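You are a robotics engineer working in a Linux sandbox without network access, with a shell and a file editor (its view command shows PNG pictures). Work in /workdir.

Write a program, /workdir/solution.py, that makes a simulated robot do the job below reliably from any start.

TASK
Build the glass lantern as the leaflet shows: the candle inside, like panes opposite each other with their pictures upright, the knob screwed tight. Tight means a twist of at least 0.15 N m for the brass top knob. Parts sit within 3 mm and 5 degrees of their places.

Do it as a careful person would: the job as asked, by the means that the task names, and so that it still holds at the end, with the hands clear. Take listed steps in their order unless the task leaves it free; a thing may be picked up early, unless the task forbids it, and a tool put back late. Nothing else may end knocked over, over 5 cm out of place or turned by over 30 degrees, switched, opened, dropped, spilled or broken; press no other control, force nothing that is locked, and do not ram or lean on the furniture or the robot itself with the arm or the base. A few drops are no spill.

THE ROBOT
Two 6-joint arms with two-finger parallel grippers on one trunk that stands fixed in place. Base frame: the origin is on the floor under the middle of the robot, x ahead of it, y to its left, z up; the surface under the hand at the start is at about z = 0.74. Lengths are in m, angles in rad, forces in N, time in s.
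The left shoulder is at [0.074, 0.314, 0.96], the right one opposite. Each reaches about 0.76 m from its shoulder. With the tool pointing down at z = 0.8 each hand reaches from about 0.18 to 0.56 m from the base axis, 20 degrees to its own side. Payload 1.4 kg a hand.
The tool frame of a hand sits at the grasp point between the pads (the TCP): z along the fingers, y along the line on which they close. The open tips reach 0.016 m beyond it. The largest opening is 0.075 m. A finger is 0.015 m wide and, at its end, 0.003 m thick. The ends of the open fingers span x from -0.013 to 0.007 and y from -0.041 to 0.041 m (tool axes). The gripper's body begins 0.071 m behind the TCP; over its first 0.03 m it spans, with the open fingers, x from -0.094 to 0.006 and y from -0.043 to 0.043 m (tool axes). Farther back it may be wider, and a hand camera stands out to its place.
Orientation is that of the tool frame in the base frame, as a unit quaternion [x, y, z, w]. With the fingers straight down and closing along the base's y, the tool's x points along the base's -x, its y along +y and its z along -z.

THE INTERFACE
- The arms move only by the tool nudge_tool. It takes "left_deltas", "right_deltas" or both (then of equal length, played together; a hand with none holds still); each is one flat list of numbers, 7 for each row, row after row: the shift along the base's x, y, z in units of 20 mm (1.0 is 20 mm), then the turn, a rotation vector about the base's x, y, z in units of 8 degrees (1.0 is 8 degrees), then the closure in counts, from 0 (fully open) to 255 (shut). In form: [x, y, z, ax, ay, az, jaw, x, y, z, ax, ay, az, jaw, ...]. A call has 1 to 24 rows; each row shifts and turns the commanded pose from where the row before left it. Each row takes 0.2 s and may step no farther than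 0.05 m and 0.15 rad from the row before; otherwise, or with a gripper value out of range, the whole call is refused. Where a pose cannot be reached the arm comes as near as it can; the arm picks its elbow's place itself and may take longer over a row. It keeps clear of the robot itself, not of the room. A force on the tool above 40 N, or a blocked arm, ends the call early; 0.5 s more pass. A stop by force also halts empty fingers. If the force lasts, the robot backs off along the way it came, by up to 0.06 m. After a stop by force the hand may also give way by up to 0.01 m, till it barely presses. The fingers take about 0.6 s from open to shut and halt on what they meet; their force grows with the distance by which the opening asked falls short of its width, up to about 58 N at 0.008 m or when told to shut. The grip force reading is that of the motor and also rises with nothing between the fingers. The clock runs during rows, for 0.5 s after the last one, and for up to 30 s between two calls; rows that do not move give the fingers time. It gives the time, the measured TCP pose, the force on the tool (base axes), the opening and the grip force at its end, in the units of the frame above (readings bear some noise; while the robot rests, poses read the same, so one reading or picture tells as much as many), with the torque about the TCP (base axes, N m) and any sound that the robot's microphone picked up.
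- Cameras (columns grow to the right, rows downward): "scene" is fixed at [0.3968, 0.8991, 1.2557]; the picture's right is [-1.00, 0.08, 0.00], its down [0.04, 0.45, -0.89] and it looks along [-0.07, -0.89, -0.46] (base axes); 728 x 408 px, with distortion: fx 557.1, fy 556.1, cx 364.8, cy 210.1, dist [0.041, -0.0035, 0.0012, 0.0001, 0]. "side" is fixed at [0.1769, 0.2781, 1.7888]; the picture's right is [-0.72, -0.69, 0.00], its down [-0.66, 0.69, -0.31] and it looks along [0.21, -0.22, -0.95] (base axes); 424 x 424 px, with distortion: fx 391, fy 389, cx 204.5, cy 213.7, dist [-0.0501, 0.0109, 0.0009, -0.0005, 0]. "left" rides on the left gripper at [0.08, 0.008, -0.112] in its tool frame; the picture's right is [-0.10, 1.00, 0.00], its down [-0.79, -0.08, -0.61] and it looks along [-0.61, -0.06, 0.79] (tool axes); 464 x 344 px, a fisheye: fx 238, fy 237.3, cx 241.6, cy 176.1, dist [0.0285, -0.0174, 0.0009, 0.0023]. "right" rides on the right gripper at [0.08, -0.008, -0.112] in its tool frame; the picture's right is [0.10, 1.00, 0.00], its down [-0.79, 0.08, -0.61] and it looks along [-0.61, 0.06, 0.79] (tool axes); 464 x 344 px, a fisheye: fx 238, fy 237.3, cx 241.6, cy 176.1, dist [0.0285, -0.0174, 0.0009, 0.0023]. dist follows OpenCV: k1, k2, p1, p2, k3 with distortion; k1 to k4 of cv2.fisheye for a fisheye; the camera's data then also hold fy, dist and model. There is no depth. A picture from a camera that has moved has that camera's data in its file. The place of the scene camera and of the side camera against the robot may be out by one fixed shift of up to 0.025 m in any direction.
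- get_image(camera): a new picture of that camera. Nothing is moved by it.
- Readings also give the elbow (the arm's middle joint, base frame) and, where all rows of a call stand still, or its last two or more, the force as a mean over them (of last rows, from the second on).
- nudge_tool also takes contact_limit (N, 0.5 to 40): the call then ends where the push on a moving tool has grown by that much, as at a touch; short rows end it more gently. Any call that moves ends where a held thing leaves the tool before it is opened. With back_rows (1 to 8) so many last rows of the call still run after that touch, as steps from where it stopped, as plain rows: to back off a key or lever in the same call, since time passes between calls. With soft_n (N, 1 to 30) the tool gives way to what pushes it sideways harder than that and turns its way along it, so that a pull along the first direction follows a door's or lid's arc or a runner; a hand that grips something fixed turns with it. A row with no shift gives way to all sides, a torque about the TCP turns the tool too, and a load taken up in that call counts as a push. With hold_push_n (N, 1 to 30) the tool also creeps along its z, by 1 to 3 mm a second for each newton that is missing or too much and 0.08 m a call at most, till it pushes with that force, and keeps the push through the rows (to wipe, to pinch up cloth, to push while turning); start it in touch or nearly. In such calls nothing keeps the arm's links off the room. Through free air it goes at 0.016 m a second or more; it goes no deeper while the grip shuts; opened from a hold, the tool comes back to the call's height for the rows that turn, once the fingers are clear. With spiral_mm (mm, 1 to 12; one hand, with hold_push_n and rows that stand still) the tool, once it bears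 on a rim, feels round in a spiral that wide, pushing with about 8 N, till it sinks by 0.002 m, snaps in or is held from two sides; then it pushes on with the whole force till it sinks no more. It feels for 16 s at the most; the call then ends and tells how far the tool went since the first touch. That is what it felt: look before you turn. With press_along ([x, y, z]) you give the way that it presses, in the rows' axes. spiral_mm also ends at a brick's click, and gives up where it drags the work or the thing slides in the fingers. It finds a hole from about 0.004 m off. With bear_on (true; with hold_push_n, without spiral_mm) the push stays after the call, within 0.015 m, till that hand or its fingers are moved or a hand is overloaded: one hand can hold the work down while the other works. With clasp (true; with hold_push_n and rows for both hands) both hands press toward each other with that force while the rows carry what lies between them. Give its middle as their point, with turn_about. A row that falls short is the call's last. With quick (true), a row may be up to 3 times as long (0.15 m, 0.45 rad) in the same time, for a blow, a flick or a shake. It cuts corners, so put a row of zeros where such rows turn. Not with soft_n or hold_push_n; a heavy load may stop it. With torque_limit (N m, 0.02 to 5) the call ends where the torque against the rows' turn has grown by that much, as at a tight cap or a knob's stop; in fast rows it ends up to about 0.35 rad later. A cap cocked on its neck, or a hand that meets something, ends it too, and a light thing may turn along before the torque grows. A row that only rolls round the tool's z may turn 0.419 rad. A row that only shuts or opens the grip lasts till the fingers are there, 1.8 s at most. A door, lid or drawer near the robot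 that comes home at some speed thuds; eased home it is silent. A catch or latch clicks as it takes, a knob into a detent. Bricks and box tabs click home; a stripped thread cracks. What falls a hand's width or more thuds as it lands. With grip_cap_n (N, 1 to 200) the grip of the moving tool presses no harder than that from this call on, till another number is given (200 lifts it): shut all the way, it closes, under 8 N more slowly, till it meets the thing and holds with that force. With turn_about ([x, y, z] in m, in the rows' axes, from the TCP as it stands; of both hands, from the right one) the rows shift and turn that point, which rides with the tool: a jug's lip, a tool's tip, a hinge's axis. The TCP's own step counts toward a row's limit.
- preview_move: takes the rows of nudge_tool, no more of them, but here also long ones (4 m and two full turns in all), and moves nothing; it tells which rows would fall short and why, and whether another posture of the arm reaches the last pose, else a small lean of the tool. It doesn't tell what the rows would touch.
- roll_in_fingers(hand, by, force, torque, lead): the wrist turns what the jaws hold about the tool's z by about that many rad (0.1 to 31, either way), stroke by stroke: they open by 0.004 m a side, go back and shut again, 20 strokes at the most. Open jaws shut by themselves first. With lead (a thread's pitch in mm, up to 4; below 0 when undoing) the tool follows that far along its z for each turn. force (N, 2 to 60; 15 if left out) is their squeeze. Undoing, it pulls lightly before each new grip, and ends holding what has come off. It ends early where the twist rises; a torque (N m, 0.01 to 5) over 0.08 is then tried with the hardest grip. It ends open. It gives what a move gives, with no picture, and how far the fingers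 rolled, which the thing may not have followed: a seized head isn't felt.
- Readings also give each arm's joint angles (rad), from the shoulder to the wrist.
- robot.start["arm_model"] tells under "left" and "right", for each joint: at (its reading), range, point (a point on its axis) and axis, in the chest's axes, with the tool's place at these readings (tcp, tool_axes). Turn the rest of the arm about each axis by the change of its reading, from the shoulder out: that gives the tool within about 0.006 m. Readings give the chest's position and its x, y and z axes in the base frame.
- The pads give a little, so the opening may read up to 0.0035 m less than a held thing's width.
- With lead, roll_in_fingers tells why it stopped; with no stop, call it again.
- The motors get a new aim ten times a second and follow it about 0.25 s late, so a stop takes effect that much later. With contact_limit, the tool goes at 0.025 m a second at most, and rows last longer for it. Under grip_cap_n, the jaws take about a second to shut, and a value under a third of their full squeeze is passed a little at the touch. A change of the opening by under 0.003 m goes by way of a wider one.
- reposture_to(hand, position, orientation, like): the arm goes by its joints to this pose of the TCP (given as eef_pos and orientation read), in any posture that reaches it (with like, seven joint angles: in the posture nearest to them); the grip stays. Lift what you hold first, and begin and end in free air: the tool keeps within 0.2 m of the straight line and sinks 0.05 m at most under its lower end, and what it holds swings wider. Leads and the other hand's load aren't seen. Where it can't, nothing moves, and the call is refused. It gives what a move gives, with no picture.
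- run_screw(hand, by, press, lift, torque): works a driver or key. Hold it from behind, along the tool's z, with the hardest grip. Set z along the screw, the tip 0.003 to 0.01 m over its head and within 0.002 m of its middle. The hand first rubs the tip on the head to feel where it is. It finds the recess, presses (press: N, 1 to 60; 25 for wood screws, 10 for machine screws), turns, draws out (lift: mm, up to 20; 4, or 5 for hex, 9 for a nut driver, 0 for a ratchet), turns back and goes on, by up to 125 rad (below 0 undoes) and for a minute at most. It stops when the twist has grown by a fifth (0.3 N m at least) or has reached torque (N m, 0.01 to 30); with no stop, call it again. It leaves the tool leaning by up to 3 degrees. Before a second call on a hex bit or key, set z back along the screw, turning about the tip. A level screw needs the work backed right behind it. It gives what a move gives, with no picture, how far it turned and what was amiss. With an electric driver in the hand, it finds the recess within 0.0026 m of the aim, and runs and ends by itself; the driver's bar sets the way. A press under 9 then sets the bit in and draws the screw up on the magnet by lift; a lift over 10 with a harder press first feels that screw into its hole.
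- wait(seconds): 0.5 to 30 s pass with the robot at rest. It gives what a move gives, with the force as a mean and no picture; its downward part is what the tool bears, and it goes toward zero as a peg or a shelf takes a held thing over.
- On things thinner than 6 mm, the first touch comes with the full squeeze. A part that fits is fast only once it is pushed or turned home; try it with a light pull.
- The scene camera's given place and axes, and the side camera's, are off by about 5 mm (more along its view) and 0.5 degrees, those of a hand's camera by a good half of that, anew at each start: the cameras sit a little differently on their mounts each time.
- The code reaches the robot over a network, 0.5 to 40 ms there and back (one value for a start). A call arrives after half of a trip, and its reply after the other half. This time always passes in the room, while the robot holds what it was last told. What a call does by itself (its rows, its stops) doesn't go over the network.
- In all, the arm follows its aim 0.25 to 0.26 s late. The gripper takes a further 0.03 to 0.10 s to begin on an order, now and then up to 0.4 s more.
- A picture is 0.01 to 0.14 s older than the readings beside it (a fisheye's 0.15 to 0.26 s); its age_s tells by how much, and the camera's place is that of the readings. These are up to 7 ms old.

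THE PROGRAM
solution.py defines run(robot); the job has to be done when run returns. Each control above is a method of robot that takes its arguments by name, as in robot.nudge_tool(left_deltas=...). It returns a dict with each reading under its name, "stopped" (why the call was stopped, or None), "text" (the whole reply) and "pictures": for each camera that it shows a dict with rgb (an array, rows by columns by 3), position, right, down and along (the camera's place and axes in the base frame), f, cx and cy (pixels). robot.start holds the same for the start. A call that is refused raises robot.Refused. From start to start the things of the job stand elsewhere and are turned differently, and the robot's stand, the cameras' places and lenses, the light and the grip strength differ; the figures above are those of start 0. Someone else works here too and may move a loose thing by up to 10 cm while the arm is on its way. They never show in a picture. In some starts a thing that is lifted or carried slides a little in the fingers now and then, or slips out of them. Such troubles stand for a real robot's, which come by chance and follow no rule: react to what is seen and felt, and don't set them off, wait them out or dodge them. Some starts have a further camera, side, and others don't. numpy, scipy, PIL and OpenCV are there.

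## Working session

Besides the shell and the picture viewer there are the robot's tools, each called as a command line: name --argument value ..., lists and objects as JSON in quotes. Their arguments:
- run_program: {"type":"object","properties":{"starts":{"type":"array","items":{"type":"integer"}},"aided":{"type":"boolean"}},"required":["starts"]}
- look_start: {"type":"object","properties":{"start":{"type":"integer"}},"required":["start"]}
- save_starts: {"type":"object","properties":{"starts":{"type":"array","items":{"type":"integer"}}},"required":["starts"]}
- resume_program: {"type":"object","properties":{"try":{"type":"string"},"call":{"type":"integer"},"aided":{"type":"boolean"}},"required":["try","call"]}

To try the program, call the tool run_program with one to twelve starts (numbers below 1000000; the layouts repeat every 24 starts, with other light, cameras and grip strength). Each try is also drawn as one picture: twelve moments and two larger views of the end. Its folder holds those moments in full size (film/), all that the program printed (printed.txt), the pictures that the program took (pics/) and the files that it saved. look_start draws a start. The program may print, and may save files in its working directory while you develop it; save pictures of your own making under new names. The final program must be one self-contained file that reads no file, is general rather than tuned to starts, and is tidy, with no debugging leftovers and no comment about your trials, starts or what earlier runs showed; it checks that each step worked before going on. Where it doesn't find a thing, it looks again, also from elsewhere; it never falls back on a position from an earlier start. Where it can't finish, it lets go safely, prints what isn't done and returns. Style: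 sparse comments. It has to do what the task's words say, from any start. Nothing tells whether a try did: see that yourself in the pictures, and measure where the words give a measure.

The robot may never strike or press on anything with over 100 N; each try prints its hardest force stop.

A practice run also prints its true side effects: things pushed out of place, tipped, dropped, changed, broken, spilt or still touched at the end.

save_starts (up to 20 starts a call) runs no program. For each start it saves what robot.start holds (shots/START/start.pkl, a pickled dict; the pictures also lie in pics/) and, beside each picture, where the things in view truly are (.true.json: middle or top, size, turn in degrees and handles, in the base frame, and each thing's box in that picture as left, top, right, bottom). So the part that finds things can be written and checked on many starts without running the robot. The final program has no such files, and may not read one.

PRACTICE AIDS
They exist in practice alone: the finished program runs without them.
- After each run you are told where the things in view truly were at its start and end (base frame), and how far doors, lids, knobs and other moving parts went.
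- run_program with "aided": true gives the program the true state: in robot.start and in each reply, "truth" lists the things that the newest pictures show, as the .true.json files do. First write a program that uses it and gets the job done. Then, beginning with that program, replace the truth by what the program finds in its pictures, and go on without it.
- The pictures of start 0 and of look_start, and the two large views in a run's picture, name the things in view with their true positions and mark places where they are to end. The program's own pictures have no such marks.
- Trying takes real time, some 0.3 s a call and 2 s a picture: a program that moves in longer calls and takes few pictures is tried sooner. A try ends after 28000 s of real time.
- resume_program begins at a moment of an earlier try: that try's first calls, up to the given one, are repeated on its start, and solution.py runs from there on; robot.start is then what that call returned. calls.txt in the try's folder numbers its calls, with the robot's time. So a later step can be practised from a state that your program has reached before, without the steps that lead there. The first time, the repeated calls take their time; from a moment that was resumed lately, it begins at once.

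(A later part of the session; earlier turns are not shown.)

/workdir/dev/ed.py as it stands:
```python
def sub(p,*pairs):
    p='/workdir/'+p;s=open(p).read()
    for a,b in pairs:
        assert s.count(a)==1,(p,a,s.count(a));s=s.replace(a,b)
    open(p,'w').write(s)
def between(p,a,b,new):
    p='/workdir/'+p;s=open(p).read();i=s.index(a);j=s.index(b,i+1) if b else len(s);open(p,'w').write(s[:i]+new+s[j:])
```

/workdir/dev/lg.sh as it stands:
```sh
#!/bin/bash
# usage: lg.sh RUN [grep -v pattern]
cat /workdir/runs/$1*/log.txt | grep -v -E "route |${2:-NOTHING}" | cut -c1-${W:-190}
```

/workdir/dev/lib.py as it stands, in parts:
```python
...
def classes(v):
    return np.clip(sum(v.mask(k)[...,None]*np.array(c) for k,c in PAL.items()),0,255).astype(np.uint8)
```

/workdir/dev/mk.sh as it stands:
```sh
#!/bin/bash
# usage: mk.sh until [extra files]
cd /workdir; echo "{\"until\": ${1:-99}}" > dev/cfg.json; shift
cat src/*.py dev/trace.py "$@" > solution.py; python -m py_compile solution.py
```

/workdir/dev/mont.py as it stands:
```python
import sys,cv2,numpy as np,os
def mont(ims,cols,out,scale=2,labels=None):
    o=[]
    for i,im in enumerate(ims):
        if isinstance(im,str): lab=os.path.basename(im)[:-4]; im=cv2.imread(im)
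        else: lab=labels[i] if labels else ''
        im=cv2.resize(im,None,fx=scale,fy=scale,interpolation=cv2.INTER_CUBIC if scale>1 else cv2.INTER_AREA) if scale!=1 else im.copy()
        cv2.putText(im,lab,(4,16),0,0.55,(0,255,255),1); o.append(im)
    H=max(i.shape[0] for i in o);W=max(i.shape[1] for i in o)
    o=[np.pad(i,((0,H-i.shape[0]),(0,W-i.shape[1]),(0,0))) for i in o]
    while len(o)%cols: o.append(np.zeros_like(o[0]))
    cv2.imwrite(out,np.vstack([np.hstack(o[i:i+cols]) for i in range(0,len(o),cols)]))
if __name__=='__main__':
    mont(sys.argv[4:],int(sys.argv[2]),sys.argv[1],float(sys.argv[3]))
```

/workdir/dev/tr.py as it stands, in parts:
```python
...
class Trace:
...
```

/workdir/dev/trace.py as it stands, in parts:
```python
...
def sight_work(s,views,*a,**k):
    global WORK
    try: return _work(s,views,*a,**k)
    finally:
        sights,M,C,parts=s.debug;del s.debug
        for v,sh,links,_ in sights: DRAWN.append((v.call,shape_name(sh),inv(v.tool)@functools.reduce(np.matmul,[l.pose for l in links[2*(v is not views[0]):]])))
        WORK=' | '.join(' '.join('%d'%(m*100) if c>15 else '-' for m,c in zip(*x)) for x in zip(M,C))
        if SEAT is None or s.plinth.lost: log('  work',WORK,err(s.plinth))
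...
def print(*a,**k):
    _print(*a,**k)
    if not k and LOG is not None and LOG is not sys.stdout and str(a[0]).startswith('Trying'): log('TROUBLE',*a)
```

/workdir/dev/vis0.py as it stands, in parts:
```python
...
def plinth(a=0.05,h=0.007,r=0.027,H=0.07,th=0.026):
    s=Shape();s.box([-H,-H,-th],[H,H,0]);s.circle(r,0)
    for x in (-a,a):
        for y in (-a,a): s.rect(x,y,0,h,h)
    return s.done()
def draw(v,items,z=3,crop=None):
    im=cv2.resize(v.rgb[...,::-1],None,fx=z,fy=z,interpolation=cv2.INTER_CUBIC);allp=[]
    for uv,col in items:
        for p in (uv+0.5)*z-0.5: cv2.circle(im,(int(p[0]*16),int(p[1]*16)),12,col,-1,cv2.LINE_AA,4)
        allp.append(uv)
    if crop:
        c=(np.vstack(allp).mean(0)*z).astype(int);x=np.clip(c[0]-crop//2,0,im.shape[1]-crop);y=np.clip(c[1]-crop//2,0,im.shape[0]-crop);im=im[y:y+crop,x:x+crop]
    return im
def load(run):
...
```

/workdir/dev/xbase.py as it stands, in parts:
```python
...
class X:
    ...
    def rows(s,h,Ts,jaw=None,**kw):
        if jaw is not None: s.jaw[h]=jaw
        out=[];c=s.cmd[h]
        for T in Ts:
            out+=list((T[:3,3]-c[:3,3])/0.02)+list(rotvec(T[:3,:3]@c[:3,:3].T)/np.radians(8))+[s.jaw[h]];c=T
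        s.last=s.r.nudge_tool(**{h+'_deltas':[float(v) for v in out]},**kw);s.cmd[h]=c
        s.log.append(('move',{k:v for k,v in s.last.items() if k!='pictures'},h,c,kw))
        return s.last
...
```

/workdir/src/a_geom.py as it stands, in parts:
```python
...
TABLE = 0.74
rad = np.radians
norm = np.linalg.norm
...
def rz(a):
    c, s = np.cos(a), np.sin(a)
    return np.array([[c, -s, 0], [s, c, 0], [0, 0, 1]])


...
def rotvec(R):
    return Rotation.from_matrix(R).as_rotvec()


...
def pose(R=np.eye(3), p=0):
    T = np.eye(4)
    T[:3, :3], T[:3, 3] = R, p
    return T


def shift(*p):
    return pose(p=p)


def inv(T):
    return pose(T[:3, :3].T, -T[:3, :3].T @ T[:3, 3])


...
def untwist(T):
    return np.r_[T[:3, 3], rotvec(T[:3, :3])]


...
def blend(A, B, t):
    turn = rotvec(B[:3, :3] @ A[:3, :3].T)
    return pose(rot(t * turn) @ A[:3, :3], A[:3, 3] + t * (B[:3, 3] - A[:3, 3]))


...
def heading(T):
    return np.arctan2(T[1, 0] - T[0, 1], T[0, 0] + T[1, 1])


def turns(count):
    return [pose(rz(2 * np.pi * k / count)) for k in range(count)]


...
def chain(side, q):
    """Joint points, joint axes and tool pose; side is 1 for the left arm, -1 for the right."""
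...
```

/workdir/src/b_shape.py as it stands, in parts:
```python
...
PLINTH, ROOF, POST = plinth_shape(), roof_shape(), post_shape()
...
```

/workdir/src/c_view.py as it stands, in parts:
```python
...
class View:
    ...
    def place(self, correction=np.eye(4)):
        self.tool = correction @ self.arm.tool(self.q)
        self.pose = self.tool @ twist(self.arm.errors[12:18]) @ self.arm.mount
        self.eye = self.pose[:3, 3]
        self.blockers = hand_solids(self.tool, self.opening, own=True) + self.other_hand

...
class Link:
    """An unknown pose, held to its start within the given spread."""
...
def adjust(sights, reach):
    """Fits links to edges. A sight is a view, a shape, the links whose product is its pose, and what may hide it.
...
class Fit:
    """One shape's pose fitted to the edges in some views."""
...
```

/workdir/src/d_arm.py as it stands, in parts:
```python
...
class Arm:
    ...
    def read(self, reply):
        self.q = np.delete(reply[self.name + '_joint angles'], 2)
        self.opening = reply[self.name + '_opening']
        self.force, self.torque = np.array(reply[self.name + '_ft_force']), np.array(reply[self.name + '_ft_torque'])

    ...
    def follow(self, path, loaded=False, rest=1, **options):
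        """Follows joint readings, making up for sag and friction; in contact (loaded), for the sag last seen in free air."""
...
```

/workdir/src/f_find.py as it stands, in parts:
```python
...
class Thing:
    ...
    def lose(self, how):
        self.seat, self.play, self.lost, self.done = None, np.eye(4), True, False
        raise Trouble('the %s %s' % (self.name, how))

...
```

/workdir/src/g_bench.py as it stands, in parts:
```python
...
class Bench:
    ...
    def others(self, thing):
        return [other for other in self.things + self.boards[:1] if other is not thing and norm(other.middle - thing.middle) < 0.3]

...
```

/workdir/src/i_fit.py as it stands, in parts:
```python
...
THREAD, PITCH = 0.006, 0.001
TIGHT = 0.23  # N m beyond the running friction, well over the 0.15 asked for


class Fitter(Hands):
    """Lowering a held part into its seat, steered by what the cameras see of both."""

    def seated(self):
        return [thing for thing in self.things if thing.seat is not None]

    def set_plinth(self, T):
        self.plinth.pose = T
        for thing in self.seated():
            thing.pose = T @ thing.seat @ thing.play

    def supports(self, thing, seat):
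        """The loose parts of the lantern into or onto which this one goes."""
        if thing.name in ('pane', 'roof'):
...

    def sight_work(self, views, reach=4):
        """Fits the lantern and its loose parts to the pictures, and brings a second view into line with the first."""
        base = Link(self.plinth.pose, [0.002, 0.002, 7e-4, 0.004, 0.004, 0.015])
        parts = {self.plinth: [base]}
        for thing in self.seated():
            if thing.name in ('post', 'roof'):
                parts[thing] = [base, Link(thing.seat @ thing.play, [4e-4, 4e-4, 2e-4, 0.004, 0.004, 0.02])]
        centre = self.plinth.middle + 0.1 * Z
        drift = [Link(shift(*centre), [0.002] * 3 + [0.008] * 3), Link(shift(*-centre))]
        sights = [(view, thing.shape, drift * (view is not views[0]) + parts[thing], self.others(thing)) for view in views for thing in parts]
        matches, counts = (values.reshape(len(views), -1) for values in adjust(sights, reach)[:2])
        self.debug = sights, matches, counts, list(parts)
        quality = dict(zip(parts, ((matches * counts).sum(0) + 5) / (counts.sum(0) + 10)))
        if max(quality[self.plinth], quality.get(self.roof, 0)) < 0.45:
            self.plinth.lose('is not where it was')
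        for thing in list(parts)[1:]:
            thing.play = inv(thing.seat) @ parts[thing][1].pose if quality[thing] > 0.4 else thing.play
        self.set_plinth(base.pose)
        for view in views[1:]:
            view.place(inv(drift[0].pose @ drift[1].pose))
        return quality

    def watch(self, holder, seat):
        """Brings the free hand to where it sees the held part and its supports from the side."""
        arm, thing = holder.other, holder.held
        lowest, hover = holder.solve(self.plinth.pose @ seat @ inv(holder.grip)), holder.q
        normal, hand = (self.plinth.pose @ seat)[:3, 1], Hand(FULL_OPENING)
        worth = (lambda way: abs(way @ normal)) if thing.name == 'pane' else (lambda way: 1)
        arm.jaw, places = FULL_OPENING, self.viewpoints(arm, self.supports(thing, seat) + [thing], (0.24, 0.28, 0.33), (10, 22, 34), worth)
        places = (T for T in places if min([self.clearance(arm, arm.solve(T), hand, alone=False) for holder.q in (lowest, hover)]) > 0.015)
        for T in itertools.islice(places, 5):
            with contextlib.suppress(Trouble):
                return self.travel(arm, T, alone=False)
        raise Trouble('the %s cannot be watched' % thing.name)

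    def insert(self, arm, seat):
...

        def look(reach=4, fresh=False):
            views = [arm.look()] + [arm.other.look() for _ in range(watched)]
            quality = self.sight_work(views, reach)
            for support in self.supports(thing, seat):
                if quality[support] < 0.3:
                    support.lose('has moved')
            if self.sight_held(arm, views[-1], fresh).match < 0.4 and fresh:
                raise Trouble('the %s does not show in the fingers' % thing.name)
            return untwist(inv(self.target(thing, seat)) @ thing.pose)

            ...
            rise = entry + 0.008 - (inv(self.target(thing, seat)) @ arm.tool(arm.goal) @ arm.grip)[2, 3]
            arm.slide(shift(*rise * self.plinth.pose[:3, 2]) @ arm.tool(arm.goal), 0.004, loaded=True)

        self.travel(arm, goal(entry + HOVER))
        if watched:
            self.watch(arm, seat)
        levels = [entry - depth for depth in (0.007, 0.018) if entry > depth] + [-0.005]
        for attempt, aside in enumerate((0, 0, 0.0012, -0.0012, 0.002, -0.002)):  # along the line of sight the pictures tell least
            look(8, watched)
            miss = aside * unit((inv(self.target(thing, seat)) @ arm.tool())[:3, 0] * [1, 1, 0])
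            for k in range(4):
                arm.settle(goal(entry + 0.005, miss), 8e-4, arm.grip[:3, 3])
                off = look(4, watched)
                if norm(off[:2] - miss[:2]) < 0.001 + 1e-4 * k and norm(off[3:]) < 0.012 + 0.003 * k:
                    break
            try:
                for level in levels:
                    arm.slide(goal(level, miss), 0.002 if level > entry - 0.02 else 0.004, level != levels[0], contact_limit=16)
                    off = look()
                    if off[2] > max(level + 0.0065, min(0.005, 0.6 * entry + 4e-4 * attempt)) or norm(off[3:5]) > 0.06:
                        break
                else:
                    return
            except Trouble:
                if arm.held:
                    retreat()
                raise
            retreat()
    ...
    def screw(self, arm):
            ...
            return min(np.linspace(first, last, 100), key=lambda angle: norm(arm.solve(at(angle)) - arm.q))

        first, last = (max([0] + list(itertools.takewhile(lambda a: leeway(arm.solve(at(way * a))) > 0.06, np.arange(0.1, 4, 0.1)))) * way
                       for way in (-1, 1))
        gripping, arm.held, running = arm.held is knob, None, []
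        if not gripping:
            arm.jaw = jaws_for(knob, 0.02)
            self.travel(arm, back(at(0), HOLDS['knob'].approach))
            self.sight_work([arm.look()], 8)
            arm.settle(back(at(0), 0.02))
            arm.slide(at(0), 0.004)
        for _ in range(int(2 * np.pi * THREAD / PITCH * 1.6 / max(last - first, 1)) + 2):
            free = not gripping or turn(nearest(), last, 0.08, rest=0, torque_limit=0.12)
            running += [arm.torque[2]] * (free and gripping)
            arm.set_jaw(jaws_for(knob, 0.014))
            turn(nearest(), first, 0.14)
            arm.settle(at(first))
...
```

View /workdir/v/out.png

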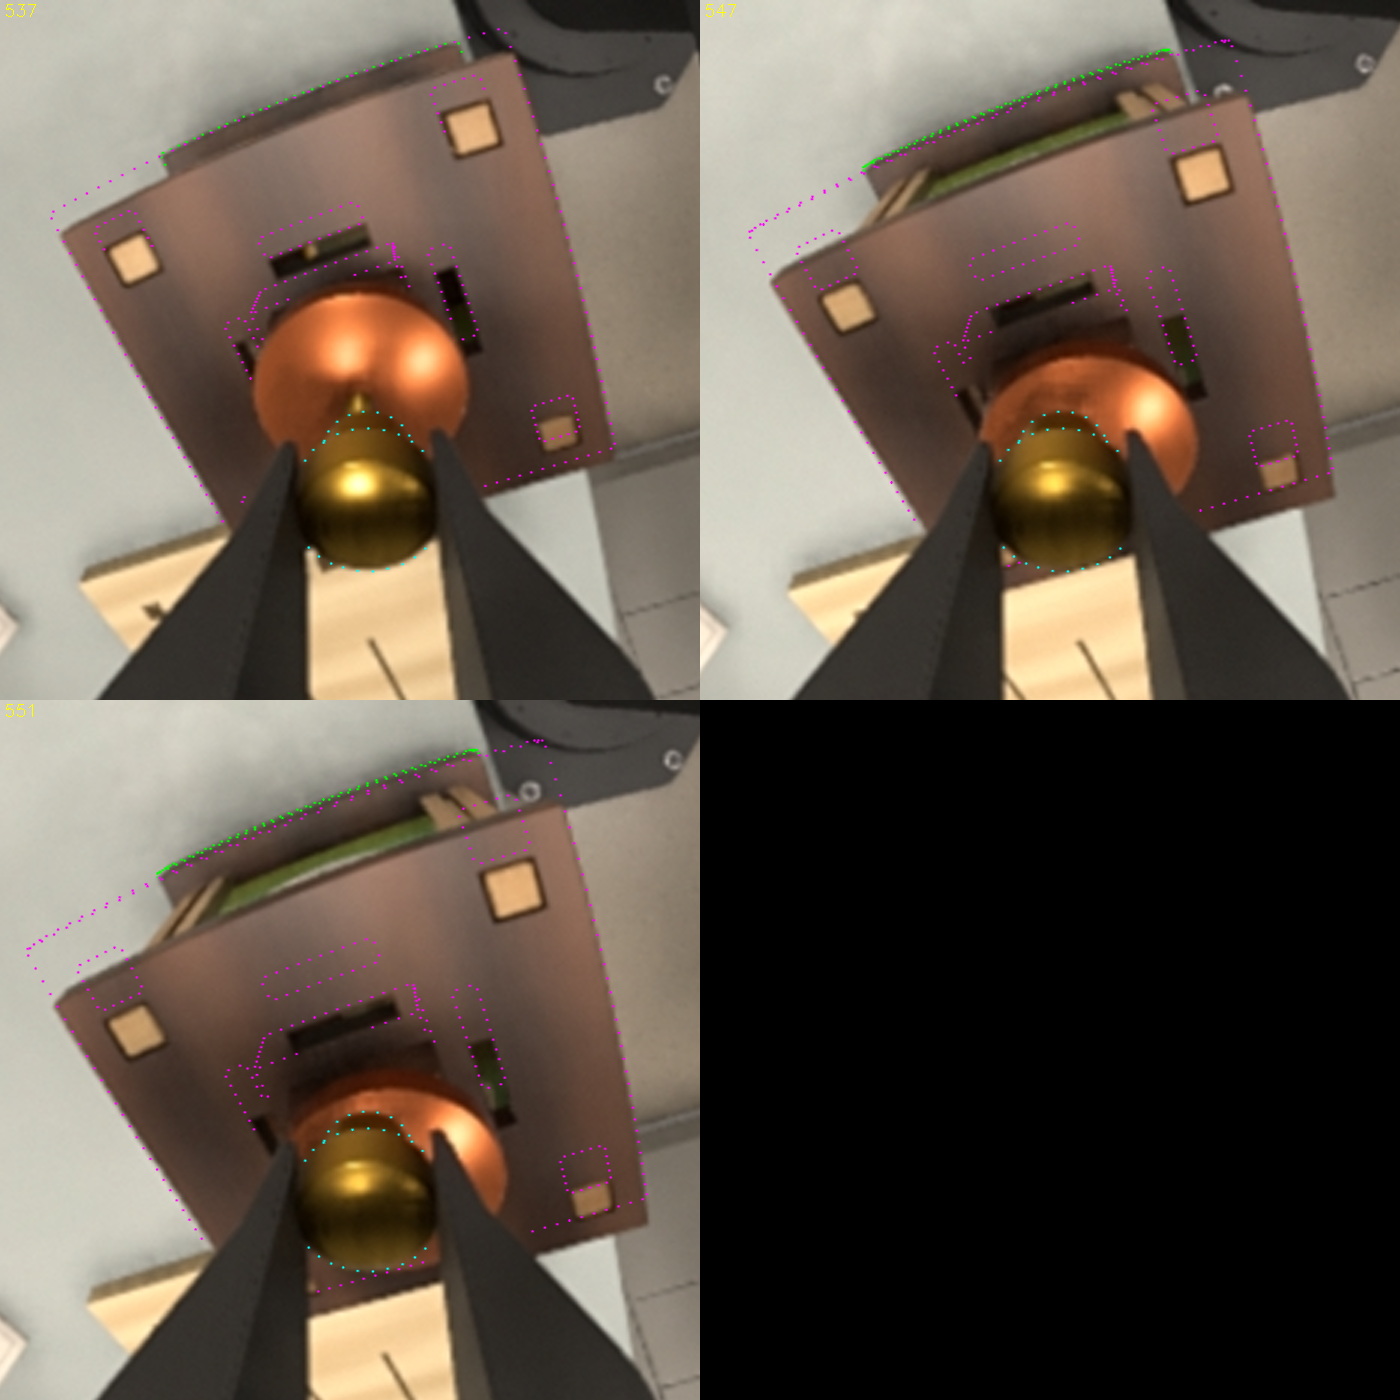

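```bash
cd /workdir && W=420 dev/lg.sh 027 | grep -E "TROUBLE|!!|END" | head -20; cat runs/027*/printed.txt | head -20; python - <<'E'
import pickle,numpy as np,sys
sys.argv=['x']
exec(open('dev/tr.py').read())
t=Trace('027')
np.set_printoptions(precision=3,suppress=True,linewidth=200)
F=pickle.load(open(t.dir+'/follow.pkl','rb'))
for i,m in enumerate(t.moves):
    if 'reach' in m[3]['text']:
        for mm in t.moves[i-1:i+2]:
            k=[k for k in mm[2] if 'deltas' in k][0];print(mm[0],k,len(mm[2][k])//7,np.array(mm[2][k][:7]),np.array(mm[3][k[:-6]+'joint angles']))
        for f in F:
            if f[0]==m[0]: print('goal',f[6],'aim',f[7],'q0',f[4])
        print()
E
```

```text
565 TROUBLE Trying again: the knob does not sit in its place.
635 TROUBLE Trying again: the knob cannot be found.
660 TROUBLE Trying again: row 1 steps farther than a row can; nothing moved.
661   !! nudge_tool None | left hand out of reach, approached as far as the arm can: row 7 (row 7: joint 4 at its end (1 is at the shoulder); short by 0.005 m and 0.07 rad) left joints allow a turn about the tool's z of: [1.571, -0.175]
722 TROUBLE Trying again: the knob cannot be found.
741 TROUBLE Trying again: row 1 steps farther than a row can; nothing moved.
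742   !! nudge_tool None | left hand out of reach, approached as far as the arm can: row 1 (row 1: joint 4 at its end (1 is at the shoulder); short by 0.01 m and 0.052 rad) left joints allow a turn about the tool's z of: [2.094, -2.094]
750 TROUBLE Trying again: row 1 steps farther than a row can; nothing moved.
751   !! nudge_tool None | left hand out of reach, approached as far as the arm can: row 14 (row 14: joint 4 at its end (1 is at the shoulder); short by 0.002 m and 0.052 rad) left joints allow a turn about the tool's z of: [2.793, -1.571]
761   !! nudge_tool None | left hand out of reach, approached as far as the arm can: row 7 (row 7: joint 4 at its end (1 is at the shoulder); short by 0.018 m and 0.105 rad) left joints allow a turn about the tool's z of: [0.698, -0.349]
762 END the knob and all steps after it, as row 1 steps farther than a row can; nothing moved
Trying again: the knob does not sit in its place.
Trying again: the knob cannot be found.
Trying again: row 1 steps farther than a row can; nothing moved.
Trying again: the knob cannot be found.
Trying again: row 1 steps farther than a row can; nothing moved.
Trying again: row 1 steps farther than a row can; nothing moved.
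The left hand is not clear: the left arm was stopped on its way.
FAILED 14 the knob and all steps after it, as row 1 steps farther than a row can; nothing moved
659 left_deltas 21 [ 0.471  0.271  0.559  0.215 -0.43  -0.414  0.   ] [ 1.018  0.415  0.     1.48   1.262  1.957 -0.588]
661 left_deltas 24 [ 0.456  0.221  0.92   0.07  -0.277  0.106  0.   ] [ 0.981  0.456  0.     1.15   1.524  2.199 -0.494]
662 left_deltas 20 [-0.007  0.464  0.125 -0.044  0.376 -0.258  0.   ] [ 0.527 -0.246  0.     1.672  1.395  1.34  -1.738]
goal [ 0.981  0.456  1.15   1.524  2.199 -0.494] aim [ 0.981  0.456  1.15   1.524  2.199 -0.494] q0 [ 1.018  0.415  1.48   1.262  1.957 -0.588]

740 left_deltas 12 [-0.432  0.317  1.038 -0.136  0.109 -0.096  0.   ] [ 0.417  0.344  0.     1.511  1.52   1.593 -0.08 ]
742 left_deltas 18 [-0.022 -0.01   0.781 -0.483  0.041  0.686  0.   ] [ 0.396  0.325  0.     1.511  1.531  1.56  -0.063]
743 left_deltas 20 [-0.04  -0.007  0.265 -0.304 -0.12  -0.738  0.   ] [ 0.518 -0.251  0.     1.669  1.408  1.332 -1.744]
goal [ 0.396  0.325  1.511  1.531  1.56  -0.063] aim [ 0.396  0.325  1.511  1.531  1.56  -0.063] q0 [ 0.417  0.344  1.511  1.52   1.593 -0.08 ]

749 left_deltas 8 [ 0.158 -0.017  0.051 -0.062 -0.299 -0.689  0.   ] [ 0.307 -0.12   0.     1.583  1.405  1.101 -0.876]
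751 left_deltas 24 [ 0.038 -0.106 -0.014  0.19   0.1    0.724  0.   ] [0.483 0.145 0.    1.34  1.527 1.82  0.536]
752 left_deltas 24 [-0.233  0.056  0.066 -0.029  0.138 -0.757  0.   ] [ 0.52  -0.262  0.     1.693  1.386  1.335 -1.735]
goal [0.483 0.145 1.34  1.527 1.82  0.536] aim [0.483 0.145 1.34  1.527 1.82  0.536] q0 [ 0.307 -0.12   1.583  1.405  1.101 -0.876]

759 left_deltas 10 [ 0.004 -0.131 -0.049 -0.052 -0.192 -0.733  0.   ] [ 0.314 -0.124  0.     1.573  1.408  1.115 -0.873]
761 left_deltas 17 [-0.776  0.821 -0.272  0.181  0.33   0.878  0.   ] [ 0.126 -0.475  0.     1.923  1.525  1.318 -0.33 ]
762 right_deltas 3 [-0.126 -0.021 -0.037  0.025  0.031  0.004  0.   ] [-0.752 -0.129  0.     1.937  1.318  1.635 -0.021]
goal [ 0.126 -0.475  1.923  1.525  1.318 -0.33 ] aim [ 0.126 -0.475  1.923  1.525  1.318 -0.33 ] q0 [ 0.314 -0.124  1.573  1.408  1.115 -0.873]
```

```bash
cd /workdir && cat dev/ed.py dev/lib.py && python - <<'E'
exec(open('dev/ed.py').read())
between('src/d_arm.py',"        for first in range(0, len(aims), 24):","            self.read(reply)\n",'''        rows, reached = [], []
        for a, b in zip([self.aim] + aims, aims):
            A, B = (chain(self.side, q)[2] for q in (a, b))
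            count = int(max(norm((B - A)[:3, 3]) / 0.045, norm(rotvec(B[:3, :3] @ A[:3, :3].T)) / 0.14)) + 1
            rows += [[*(B - A)[:3, 3] / 0.02 / count, *rotvec(B[:3, :3] @ A[:3, :3].T) / rad(8) / count, closure]] * count
            reached += [a + (b - a) * (k + 1) / count for k in range(count)]
        for first in range(0, len(rows), 24):
            reply = self.robot.nudge_tool(**{self.name + '_deltas': np.ravel(rows[first:first + 24]).tolist()}, **options)
            self.aim = reached[first:first + 24][-1]
''')
E
sed -n '/def send/,/def follow/p' src/d_arm.py
```

```text
def sub(p,*pairs):
    p='/workdir/'+p;s=open(p).read()
    for a,b in pairs:
        assert s.count(a)==1,(p,a,s.count(a));s=s.replace(a,b)
    open(p,'w').write(s)
def between(p,a,b,new):
    p='/workdir/'+p;s=open(p).read();i=s.index(a);j=s.index(b,i+1) if b else len(s);open(p,'w').write(s[:i]+new+s[j:])
import sys,glob,pickle,time
sys.path.insert(0,'/workdir/dev')
from mont import mont
for f in sorted(glob.glob('/workdir/src/*.py')): exec(compile(open(f).read(),f,'exec'))
np.set_printoptions(precision=2,suppress=True,linewidth=200)
def draw(v,items,z=2,box=None):
    im=cv2.resize(v.rgb[...,::-1],None,fx=z,fy=z,interpolation=cv2.INTER_CUBIC);allp=[np.zeros((0,2))]
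    for it in items:
        sh,T=it[:2];col=it[2] if len(it)>2 else (0,255,0)
        P=apply(T,sh.contour(apply(inv(T),v.eye))[0]);uv=v.project(P[v.sees(P,it[3] if len(it)>3 else ())]);allp.append(uv)
        for p in (uv+0.5)*z-0.5: cv2.circle(im,(int(p[0]*16),int(p[1]*16)),10,col,-1,cv2.LINE_AA,4)
    if box:
        allp=np.vstack(allp);c=(allp.mean(0)*z).astype(int) if len(allp) else np.array([box,box]);x=np.clip(c[0]-box//2,0,im.shape[1]-box);y=np.clip(c[1]-box//2,0,im.shape[0]-box);im=im[y:y+box,x:x+box]
    return im
def pics(run):
    """(hand, picture, opening, truth, tag) of a run, old or new log format"""
    L=pickle.load(open(f'/workdir/runs/{run}/log.pkl','rb'));out=[]
    if len(L[0])==2:
        last=L[0][1]
        for e in L:
            if e[0]=='move': last=e[1]
            if e[0]=='pic' and e[2] in('left','right'): out.append((e[2],e[1]['pictures'][e[2]],last[e[2]+'_opening'],e[1].get('truth'),e[3]))
        return out,L[0][1]
    last=L[0][2]
    for n,k,r in L:
        if 'left_opening' in r: last=r
        if n=='get_image' and k['camera'] in('left','right'): h=k['camera'];out.append((h,r['pictures'][h],last[h+'_opening'],r.get('truth'),''))
    return out,L[0][2]
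def pfit(vs,Ts,make,p,sched=(3,2,2,1.5,1,1,1),prior=0.003,spread=(.01,)*3+(.1,)*3,T0=None):
    """shape parameters, with one pose for each group of views"""
    p=np.array(p,float);p0=p.copy();n=len(p);T0=T0 or list(Ts);L=np.diag(1/np.array(spread)**2)
    for sg in sched:
        sh=make(*p);sh2=[make(*(p+2e-6*e)) for e in np.eye(n)]
        A=np.eye(n)/np.array(prior)**2;B=-A@(p-p0);keep=[];rms=[]
        for g,T,S in zip(vs,Ts,T0):
            H=np.zeros((n+6,n+6));b=np.zeros(n+6);H[n:,n:]=L;b[n:]=-L@untwist(inv(S)@T)
            for v in g:
                eye=apply(inv(T),v.eye);P=sh.contour(eye)[0];P2=[s.contour(eye)[0] for s in sh2]
                if any(len(x)!=len(P) for x in P2): continue
                ok=v.sees(apply(T,P));r,w,J=v.edge_terms(sh,T,sg)
                if not len(r): continue
                w=w/(1+(r/0.5/sg)**2)/0.5**2;J=np.c_[np.array([((x-P)[ok]*J[:,:3]).sum(1)/2e-6 for x in P2]).T,J]
                H+=J.T@(J*w[:,None]);b+=J.T@(w*r);rms.append(np.median(abs(r)))
            K=np.linalg.inv(H[n:,n:]);A+=H[:n,:n]-H[:n,n:]@K@H[n:,:n];B+=b[:n]-H[:n,n:]@K@b[n:];keep.append((K,H[n:,:n],b[n:]))
        x=np.linalg.solve(A,B);p=p+x
        for j,(K,C,b) in enumerate(keep): Ts[j]=Ts[j]@twist(K@(b-C@x))
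    print('p',p*1e3,'\nsd',np.sqrt(np.diag(np.linalg.inv(A)))*1e3,'med',np.median(rms),np.max(rms),len(rms));return p,Ts
PAL={'dark':(40,40,140),'wood':(0,120,200),'board':(170,220,240),'copper':(255,0,255),'brass':(0,255,255),'wax':(255,255,255),'green':(0,200,0),'table':(140,100,60)}
def classes(v):
    return np.clip(sum(v.mask(k)[...,None]*np.array(c) for k,c in PAL.items()),0,255).astype(np.uint8)
    def send(self, aims, **options):
        """Runs through joint aims; tells whether all of them were carried out."""
        closure = float(np.clip(255 * (1 - self.jaw / FULL_OPENING), 0, 255))
        rows, reached = [], []
        for a, b in zip([self.aim] + aims, aims):
            A, B = (chain(self.side, q)[2] for q in (a, b))
            count = int(max(norm((B - A)[:3, 3]) / 0.045, norm(rotvec(B[:3, :3] @ A[:3, :3].T)) / 0.14)) + 1
            rows += [[*(B - A)[:3, 3] / 0.02 / count, *rotvec(B[:3, :3] @ A[:3, :3].T) / rad(8) / count, closure]] * count
            reached += [a + (b - a) * (k + 1) / count for k in range(count)]
        for first in range(0, len(rows), 24):
            reply = self.robot.nudge_tool(**{self.name + '_deltas': np.ravel(rows[first:first + 24]).tolist()}, **options)
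            self.aim = reached[first:first + 24][-1]
            self.read(reply)
            if self.held:
                self.held.pose = self.tool() @ self.grip
            short = reply['stopped'] or 'out of reach' in reply['text']
            if short:
                self.aim = self.goal = self.q
            if short and self.held:
                self.read(self.robot.wait(seconds=1))
            if self.held and self.opening < 0.4 * self.width:
                thing, self.held = self.held, None
                thing.lose('slipped out of the fingers')
            if short:
                return False
        return True

    def follow(self, path, loaded=False, rest=1, **options):
```

```bash
cd /workdir && python - <<'E'
exec(open('dev/ed.py').read())
between('src/i_fit.py',"    def sight_work(self","    def watch(",'''    def fit_work(self, views, reach, seed=np.eye(4)):
        """One fit of the lantern and its loose parts; a second view may be out of line with the first."""
        was, centre = self.plinth.pose, self.plinth.middle + 0.1 * Z
        base = Link(blend(was, pose(rz(heading(was)), [*was[:2, 3], TABLE]), 0.2), [0.002, 0.002, 7e-4, 0.004, 0.004, 0.015], seed @ was)
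        parts = {self.plinth: [base]}
        for thing in self.seated():
            if thing.name in ('post', 'roof'):
                parts[thing] = [base, Link(thing.seat @ blend(thing.play, np.eye(4), 0.2), [4e-4, 4e-4, 2e-4, 0.004, 0.004, 0.02])]
        drift = [Link(shift(*centre), [0.002] * 3 + [0.008] * 3), Link(shift(*-centre))]
        sights = [(view, thing.shape, drift * (view is not views[0]) + parts[thing], self.others(thing)) for view in views for thing in parts]
        matches, counts = (values.reshape(len(views), -1) for values in adjust(sights, reach)[:2])
        quality = dict(zip(parts, ((matches * counts).sum(0) + 5) / (counts.sum(0) + 10)))
        return Work((matches * counts).sum() / (counts.sum() + 10), quality, parts, drift[0].pose @ drift[1].pose, (sights, matches, counts))

    def sight_work(self, views, fresh=False):
        """Corrects the lantern's pose by the pictures, from several starts if need be; gives how well its parts show."""
        work = self.fit_work(views, 4)
        if fresh or work.match < 0.85 * self.work_match:
            starts = [(8, np.eye(4))] + [(5, shift(*0.005 * S[:3, 0])) for S in turns(6 * (work.match < 0.7))]
            best = max((self.fit_work(views, *start) for start in starts), key=lambda work: work.match)
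            work = best if best.match > work.match + 0.02 else work
            self.work_match = work.match
        self.debug = work.debug
        if max(work.quality[self.plinth], work.quality.get(self.roof, 0)) < 0.45:
            self.plinth.lose('is not where it was')
        for thing, links in list(work.parts.items())[1:]:
            thing.play = inv(thing.seat) @ links[1].pose if work.quality[thing] > 0.4 else thing.play
        self.set_plinth(work.parts[self.plinth][0].pose)
        for view in views[1:]:
            view.place(inv(work.drift))
        return work.quality

''')
sub('src/i_fit.py',("TIGHT = 0.23  # N m beyond the running friction, well over the 0.15 asked for\n","TIGHT = 0.23  # N m beyond the running friction, well over the 0.15 asked for\nWork = collections.namedtuple('Work', 'match quality parts drift debug')\n"),
('''see of both."""

''','''see of both."""

    work_match = 1

'''),
("        def look(reach=4, fresh=False):","        def look(first=False, fresh=False):"),
("quality = self.sight_work(views, reach)","quality = self.sight_work(views, first)"),
("look(8, watched)","look(True, watched)"),("off = look(4, watched)","off = look(False, watched)"),
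("if off[2] > max(level + 0.0065, min(0.005, 0.6 * entry + 4e-4 * attempt)) or norm(off[3:5]) > 0.06:",
 "if not -0.0035 < off[2] < max(level + 0.0065, min(0.005, 0.6 * entry + 4e-4 * attempt)) or norm(off[3:5]) > 0.06:"),
("self.sight_work([arm.look()], 8)","self.sight_work([arm.look()], True)"))
sub('dev/trace.py',("sights,M,C,parts=s.debug","sights,M,C=s.debug"))
E
dev/mk.sh 99; cat > /tmp/t1.py <<'E'
import sys
sys.argv=['x']
exec(open('/workdir/dev/tr.py').read())
t=Trace('027')
for c in (537,484,465):
    v=t.view(c);B=object.__new__(Builder);B.things=v.things[:-2];B.boards=v.things[-2:];B.plinth,B.roof=B.things[:2]
    for x in B.things[1:]:
        r=inv(B.plinth.pose)@x.pose
        if abs(r[:2,3]).max()<.07 and x.name!=v.held: x.seat=r
    t0=time.time();w=B.fit_work([v],4);print(c,w.match,time.time()-t0,[(k.name,round(q,2)) for k,q in w.quality.items()],untwist(inv(B.plinth.pose)@w.parts[B.plinth][0].pose)*1e3)
    for st in [(8,np.eye(4))]+[(5,shift(*.005*S[:3,0])) for S in turns(6)]:
        w=B.fit_work([v],*st);print('  ',round(w.match,2),untwist(inv(B.plinth.pose)@w.parts[B.plinth][0].pose)*1e3)
E
OMP_NUM_THREADS=1 python /tmp/t1.py
```

```text
537 0.5761310042215642 0.10067439079284668 [('plinth', np.float64(0.39)), ('roof', np.float64(0.62)), ('post', np.float64(0.5)), ('post', np.float64(0.5)), ('post', np.float64(0.5)), ('post', np.float64(0.5))] [ 0.08 -1.27 -1.07 -4.11  4.19 -2.85]
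   0.57 [ -0.17  -1.31  -0.62  -3.52 -24.54  -5.51]
   0.58 [ 0.06 -1.3  -1.06 -4.21  4.24 -3.59]
   0.58 [ 0.1  -1.27 -1.06 -4.06  4.15 -2.73]
   0.58 [ 0.01 -1.35 -1.07 -4.4   4.49 -4.19]
   0.58 [ 0.1  -1.28 -1.07 -4.12  4.09 -2.73]
   0.57 [ -0.17  -1.3   -0.62  -3.48 -24.53  -5.63]
   0.57 [ -0.17  -1.31  -0.63  -3.5  -24.5   -5.62]
484 0.6334409626639455 0.10123085975646973 [('plinth', np.float64(0.69)), ('roof', np.float64(0.71)), ('post', np.float64(0.5)), ('post', np.float64(0.5)), ('post', np.float64(0.29)), ('post', np.float64(0.5))] [ 0.99  1.78 -0.81 -1.04  0.36 12.14]
   0.63 [ 0.98  1.74 -0.81 -1.07  0.09 11.59]
   0.64 [ 1.    1.8  -0.81 -1.03  0.46 12.29]
   0.63 [ 1.01  1.81 -0.81 -1.01  0.47 12.19]
   0.63 [ 0.98  1.75 -0.81 -1.02  0.08 11.81]
   0.63 [ 0.98  1.79 -0.8  -1.01  0.39 12.08]
   0.64 [ 0.99  1.8  -0.8  -1.05  0.51 12.07]
   0.63 [ 1.02  1.82 -0.81 -1.04  0.54 12.48]
465 0.7299999215979803 0.10843157768249512 [('plinth', np.float64(0.5)), ('roof', np.float64(0.73)), ('post', np.float64(0.5)), ('post', np.float64(0.72)), ('post', np.float64(0.73)), ('post', np.float64(0.5))] [-0.93 -0.87  0.99  1.64  2.54 -1.8 ]
   0.73 [-0.92 -0.86  0.99  1.68  2.49 -1.55]
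   0.73 [-0.93 -0.87  0.99  1.64  2.53 -1.69]
   0.73 [-0.93 -0.85  0.99  1.73  2.52 -1.61]
   0.73 [-0.93 -0.86  0.99  1.7   2.5  -1.65]
   0.73 [-0.94 -0.86  0.99  1.69  2.57 -1.69]
   0.73 [-0.92 -0.86  0.99  1.7   2.5  -1.48]
   0.73 [-0.94 -0.86  0.99  1.66  2.55 -1.4 ]
```

```bash
cd /workdir && cat >> /tmp/t1.py <<'E'
ims=[]
v=t.view(537);B.things=v.things[:-2];B.boards=v.things[-2:];B.plinth,B.roof=B.things[:2]
for x in B.things[1:]:
    r=inv(B.plinth.pose)@x.pose
    if abs(r[:2,3]).max()<.07 and x.name!=v.held: x.seat=r
ims.append(draw(v,[(PLINTH,B.plinth.pose,(0,255,0),B.others(B.plinth)),(ROOF,B.roof.pose,(255,0,255),B.others(B.roof))],3,700))
w=B.fit_work([v],4);P=w.parts[B.plinth][0].pose
ims.append(draw(v,[(PLINTH,P,(0,255,0),B.others(B.plinth)),(ROOF,P@w.parts[B.roof][1].pose,(255,0,255),B.others(B.roof))],3,700))
f=Fit([v],ROOF,B.roof.pose,[.01]*3+[.1]*3,4,B.others(B.roof));print(f.match,untwist(inv(B.roof.pose)@f.pose)*1e3)
ims.append(draw(v,[(ROOF,f.pose,(255,0,255),B.others(B.roof))],3,700))
f=Fit([v],ROOF,B.roof.pose,[.01]*3+[.1]*3,2.5,B.others(B.roof),seed=f.pose);print(f.match,untwist(inv(B.roof.pose)@f.pose)*1e3)
ims.append(cv2.resize(classes(v),(700,520)));ims[-1]=np.vstack([ims[-1],np.zeros((180,700,3),np.uint8)])
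mont(ims,2,'/workdir/v/out.png',1,list('abcd'))
E
OMP_NUM_THREADS=1 python /tmp/t1.py | tail -2
```

```text
0.6330193351395085 [ 1.04 -0.43 -1.34 -9.23  6.27  0.19]
0.633340243965196 [ 1.03 -0.43 -1.34 -9.41  5.77  0.35]
```

View /workdir/v/out.png

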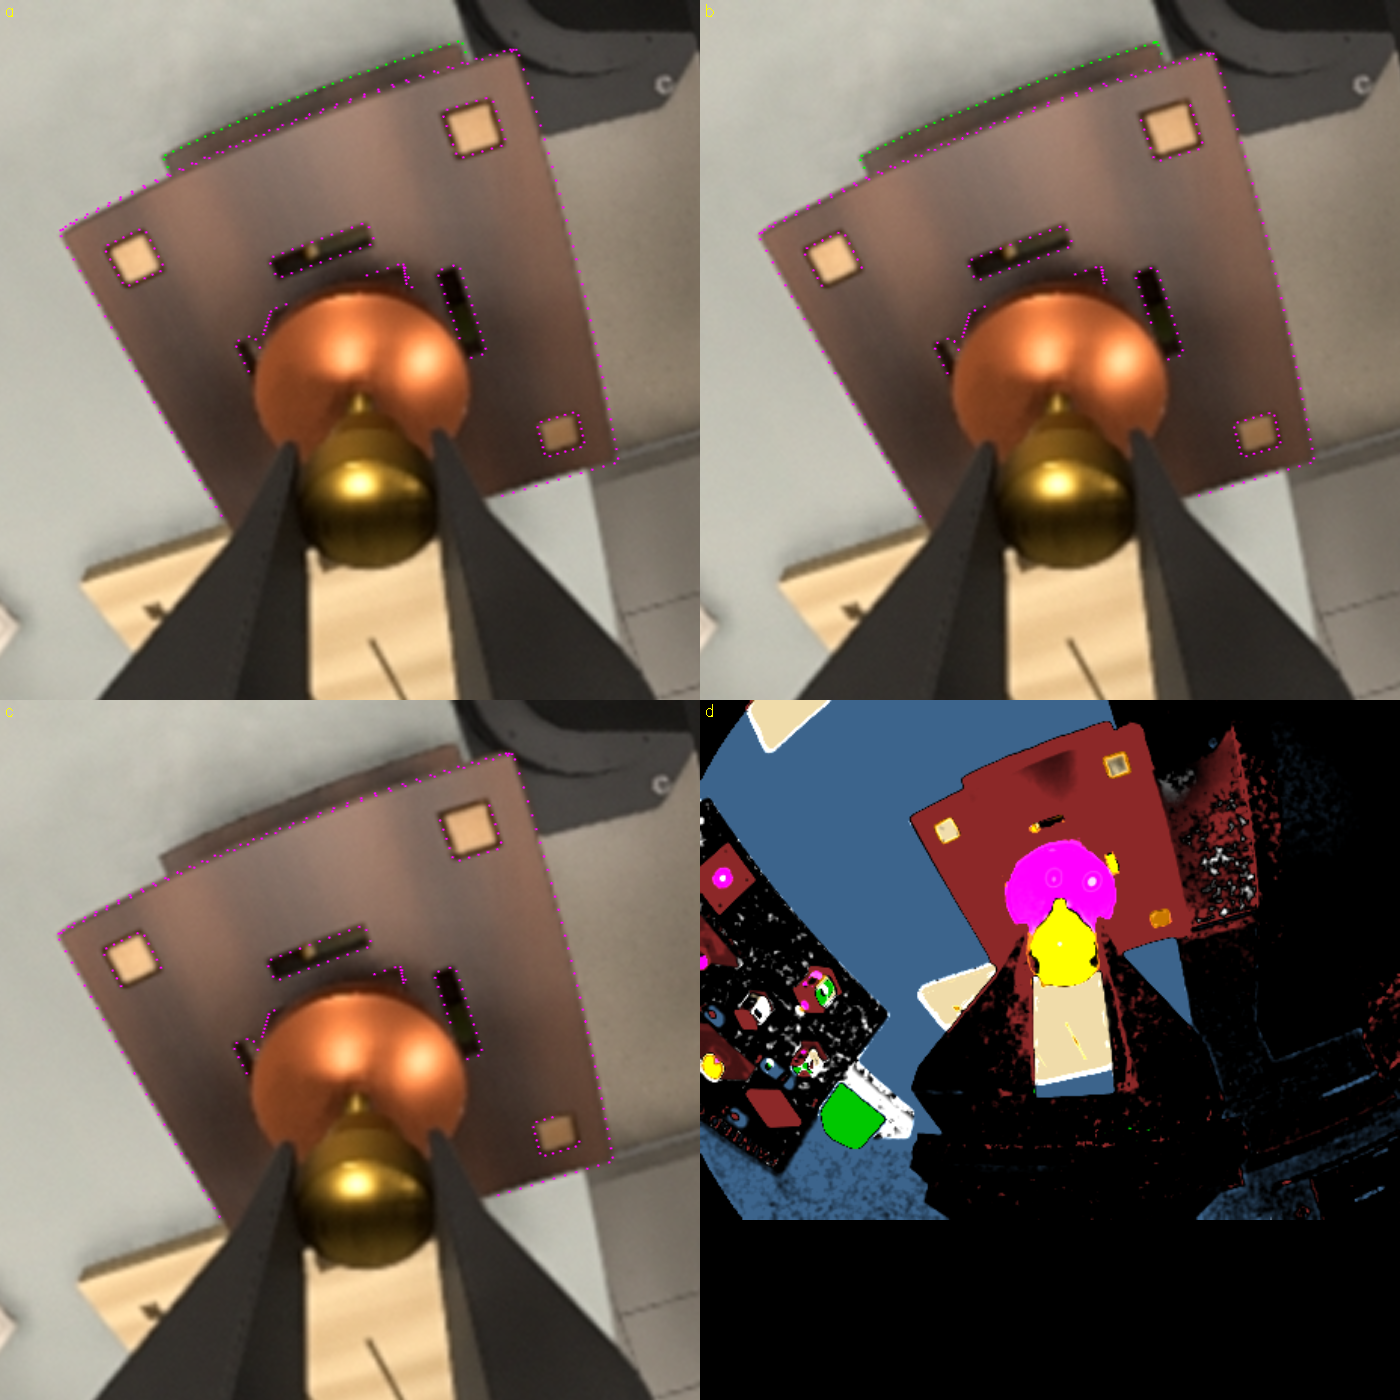

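```bash
cd /workdir && python - <<'E'
exec(open('dev/ed.py').read())
sub('src/i_fit.py',("""0.004, 0.004, 0.02])]
        drift""","""0.004, 0.004, 0.02])]
        if self.roof in parts and self.cowl.seat is not None:
            parts[self.cowl] = parts[self.roof] + [Link(inv(self.roof.seat) @ self.cowl.seat, [3e-4] * 2 + [1e-4] * 4)]
        drift"""),
("            thing.play = inv(thing.seat) @ links[1].pose if work.quality[thing] > 0.4 else thing.play\n",
"""            if work.quality[thing] > 0.4:
                thing.play = functools.reduce(np.matmul, [link.pose for link in links[1:]], inv(thing.seat))
"""))
E
sed -i 's/B.plinth,B.roof=B.things\[:2\]/B.plinth,B.roof=B.things[:2];B.cowl=B.things[-2]/' /tmp/t1.py; dev/mk.sh 99; OMP_NUM_THREADS=1 python /tmp/t1.py | head -8
```

```text
537 0.5999852158069328 0.10914444923400879 [('plinth', np.float64(0.45)), ('roof', np.float64(0.62)), ('post', np.float64(0.5)), ('post', np.float64(0.5)), ('post', np.float64(0.5)), ('post', np.float64(0.5)), ('cowl', np.float64(0.68))] [-0.07 -1.43 -1.2  -3.54  5.09 -6.17]
   0.6 [-0.07 -1.42 -1.19 -3.5   5.12 -6.25]
   0.6 [-0.07 -1.42 -1.18 -3.48  5.07 -6.28]
   0.6 [-0.07 -1.43 -1.19 -3.49  5.09 -6.22]
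   0.6 [-0.07 -1.43 -1.19 -3.51  5.11 -6.33]
   0.6 [-0.07 -1.43 -1.21 -3.56  5.11 -6.39]
   0.6 [-0.08 -1.42 -1.21 -3.52  5.15 -6.38]
   0.6 [-0.07 -1.42 -1.21 -3.49  5.11 -6.44]
```

resume_program --try "027" --call 497 --aided true

```text
refused: try: one of 014_start32, 015_start32, 016_start32, 017_start32, 018_start32, 019_start32, 021_start38, 022_start38, 023_start38, 025_start38, 026_start38, 027_start38
```

resume_program --try "027_start38" --call 497 --aided true

```text
start 38: the program ran to its end; ended at 1381 s after 382 calls; force stops 0; side effects: none; picture: runs/028_start38/film.png
truly, at the start (base frame, m): lantern plinth middle [0.409, 0.011, 0.753], turned 71.0 degrees; grooved post middle [0.352, 0.29, 0.818], turned -90.0 degrees; grooved post middle [0.416, 0.29, 0.818], turned -90.0 degrees; grooved post middle [0.48, 0.29, 0.818], turned -90.0 degrees; grooved post middle [0.544, 0.29, 0.818], turned -90.0 degrees; sand dollar pane middle [0.419, 0.41, 0.805], turned -90.0 degrees; starfish pane middle [0.355, 0.41, 0.805], turned -90.0 degrees; starfish pane middle [0.483, 0.41, 0.805], turned -90.0 degrees; sand dollar pane middle [0.547, 0.41, 0.805], turned -90.0 degrees; brass candle cup middle [0.512, -0.373, 0.758], turned -178.0 degrees; stub candle middle [0.543, -0.053, 0.758], turned -34.0 degrees; lantern roof middle [0.567, -0.173, 0.781], turned 180.0 degrees; copper cowl middle [0.353, -0.16, 0.76], turned 85.0 degrees; brass top knob middle [0.429, -0.289, 0.766], turned -64.0 degrees; pane board middle [0.448, 0.37, 0.749], turned -90.0 degrees; roof board middle [0.448, -0.23, 0.746], turned -90.0 degrees
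truly, at the end (base frame, m): lantern plinth middle [0.326, 0.105, 0.753], turned 90.0 degrees; grooved post middle [0.276, 0.156, 0.826], turned -90.0 degrees; grooved post middle [0.274, 0.055, 0.826], turned 180.0 degrees; grooved post middle [0.382, 0.055, 0.827], turned -90.0 degrees; grooved post middle [0.383, 0.155, 0.827], turned -90.0 degrees; sand dollar pane middle [0.326, 0.055, 0.825], turned 180.0 degrees; starfish pane middle [0.275, 0.105, 0.825], turned 89.0 degrees; sand dollar pane middle [0.326, 0.155, 0.825], turned 179.0 degrees; stub candle middle [0.325, 0.105, 0.776], turned -3.0 degrees; lantern roof middle [0.343, 0.105, 0.92], turned -91.0 degrees; copper cowl middle [0.344, 0.105, 0.931], turned 158.0 degrees; brass top knob middle [0.346, 0.105, 0.953], turned -43.0 degrees; pane board middle [0.448, 0.37, 0.749], turned -90.0 degrees; roof board middle [0.448, -0.23, 0.746], turned -90.0 degrees
ended
```

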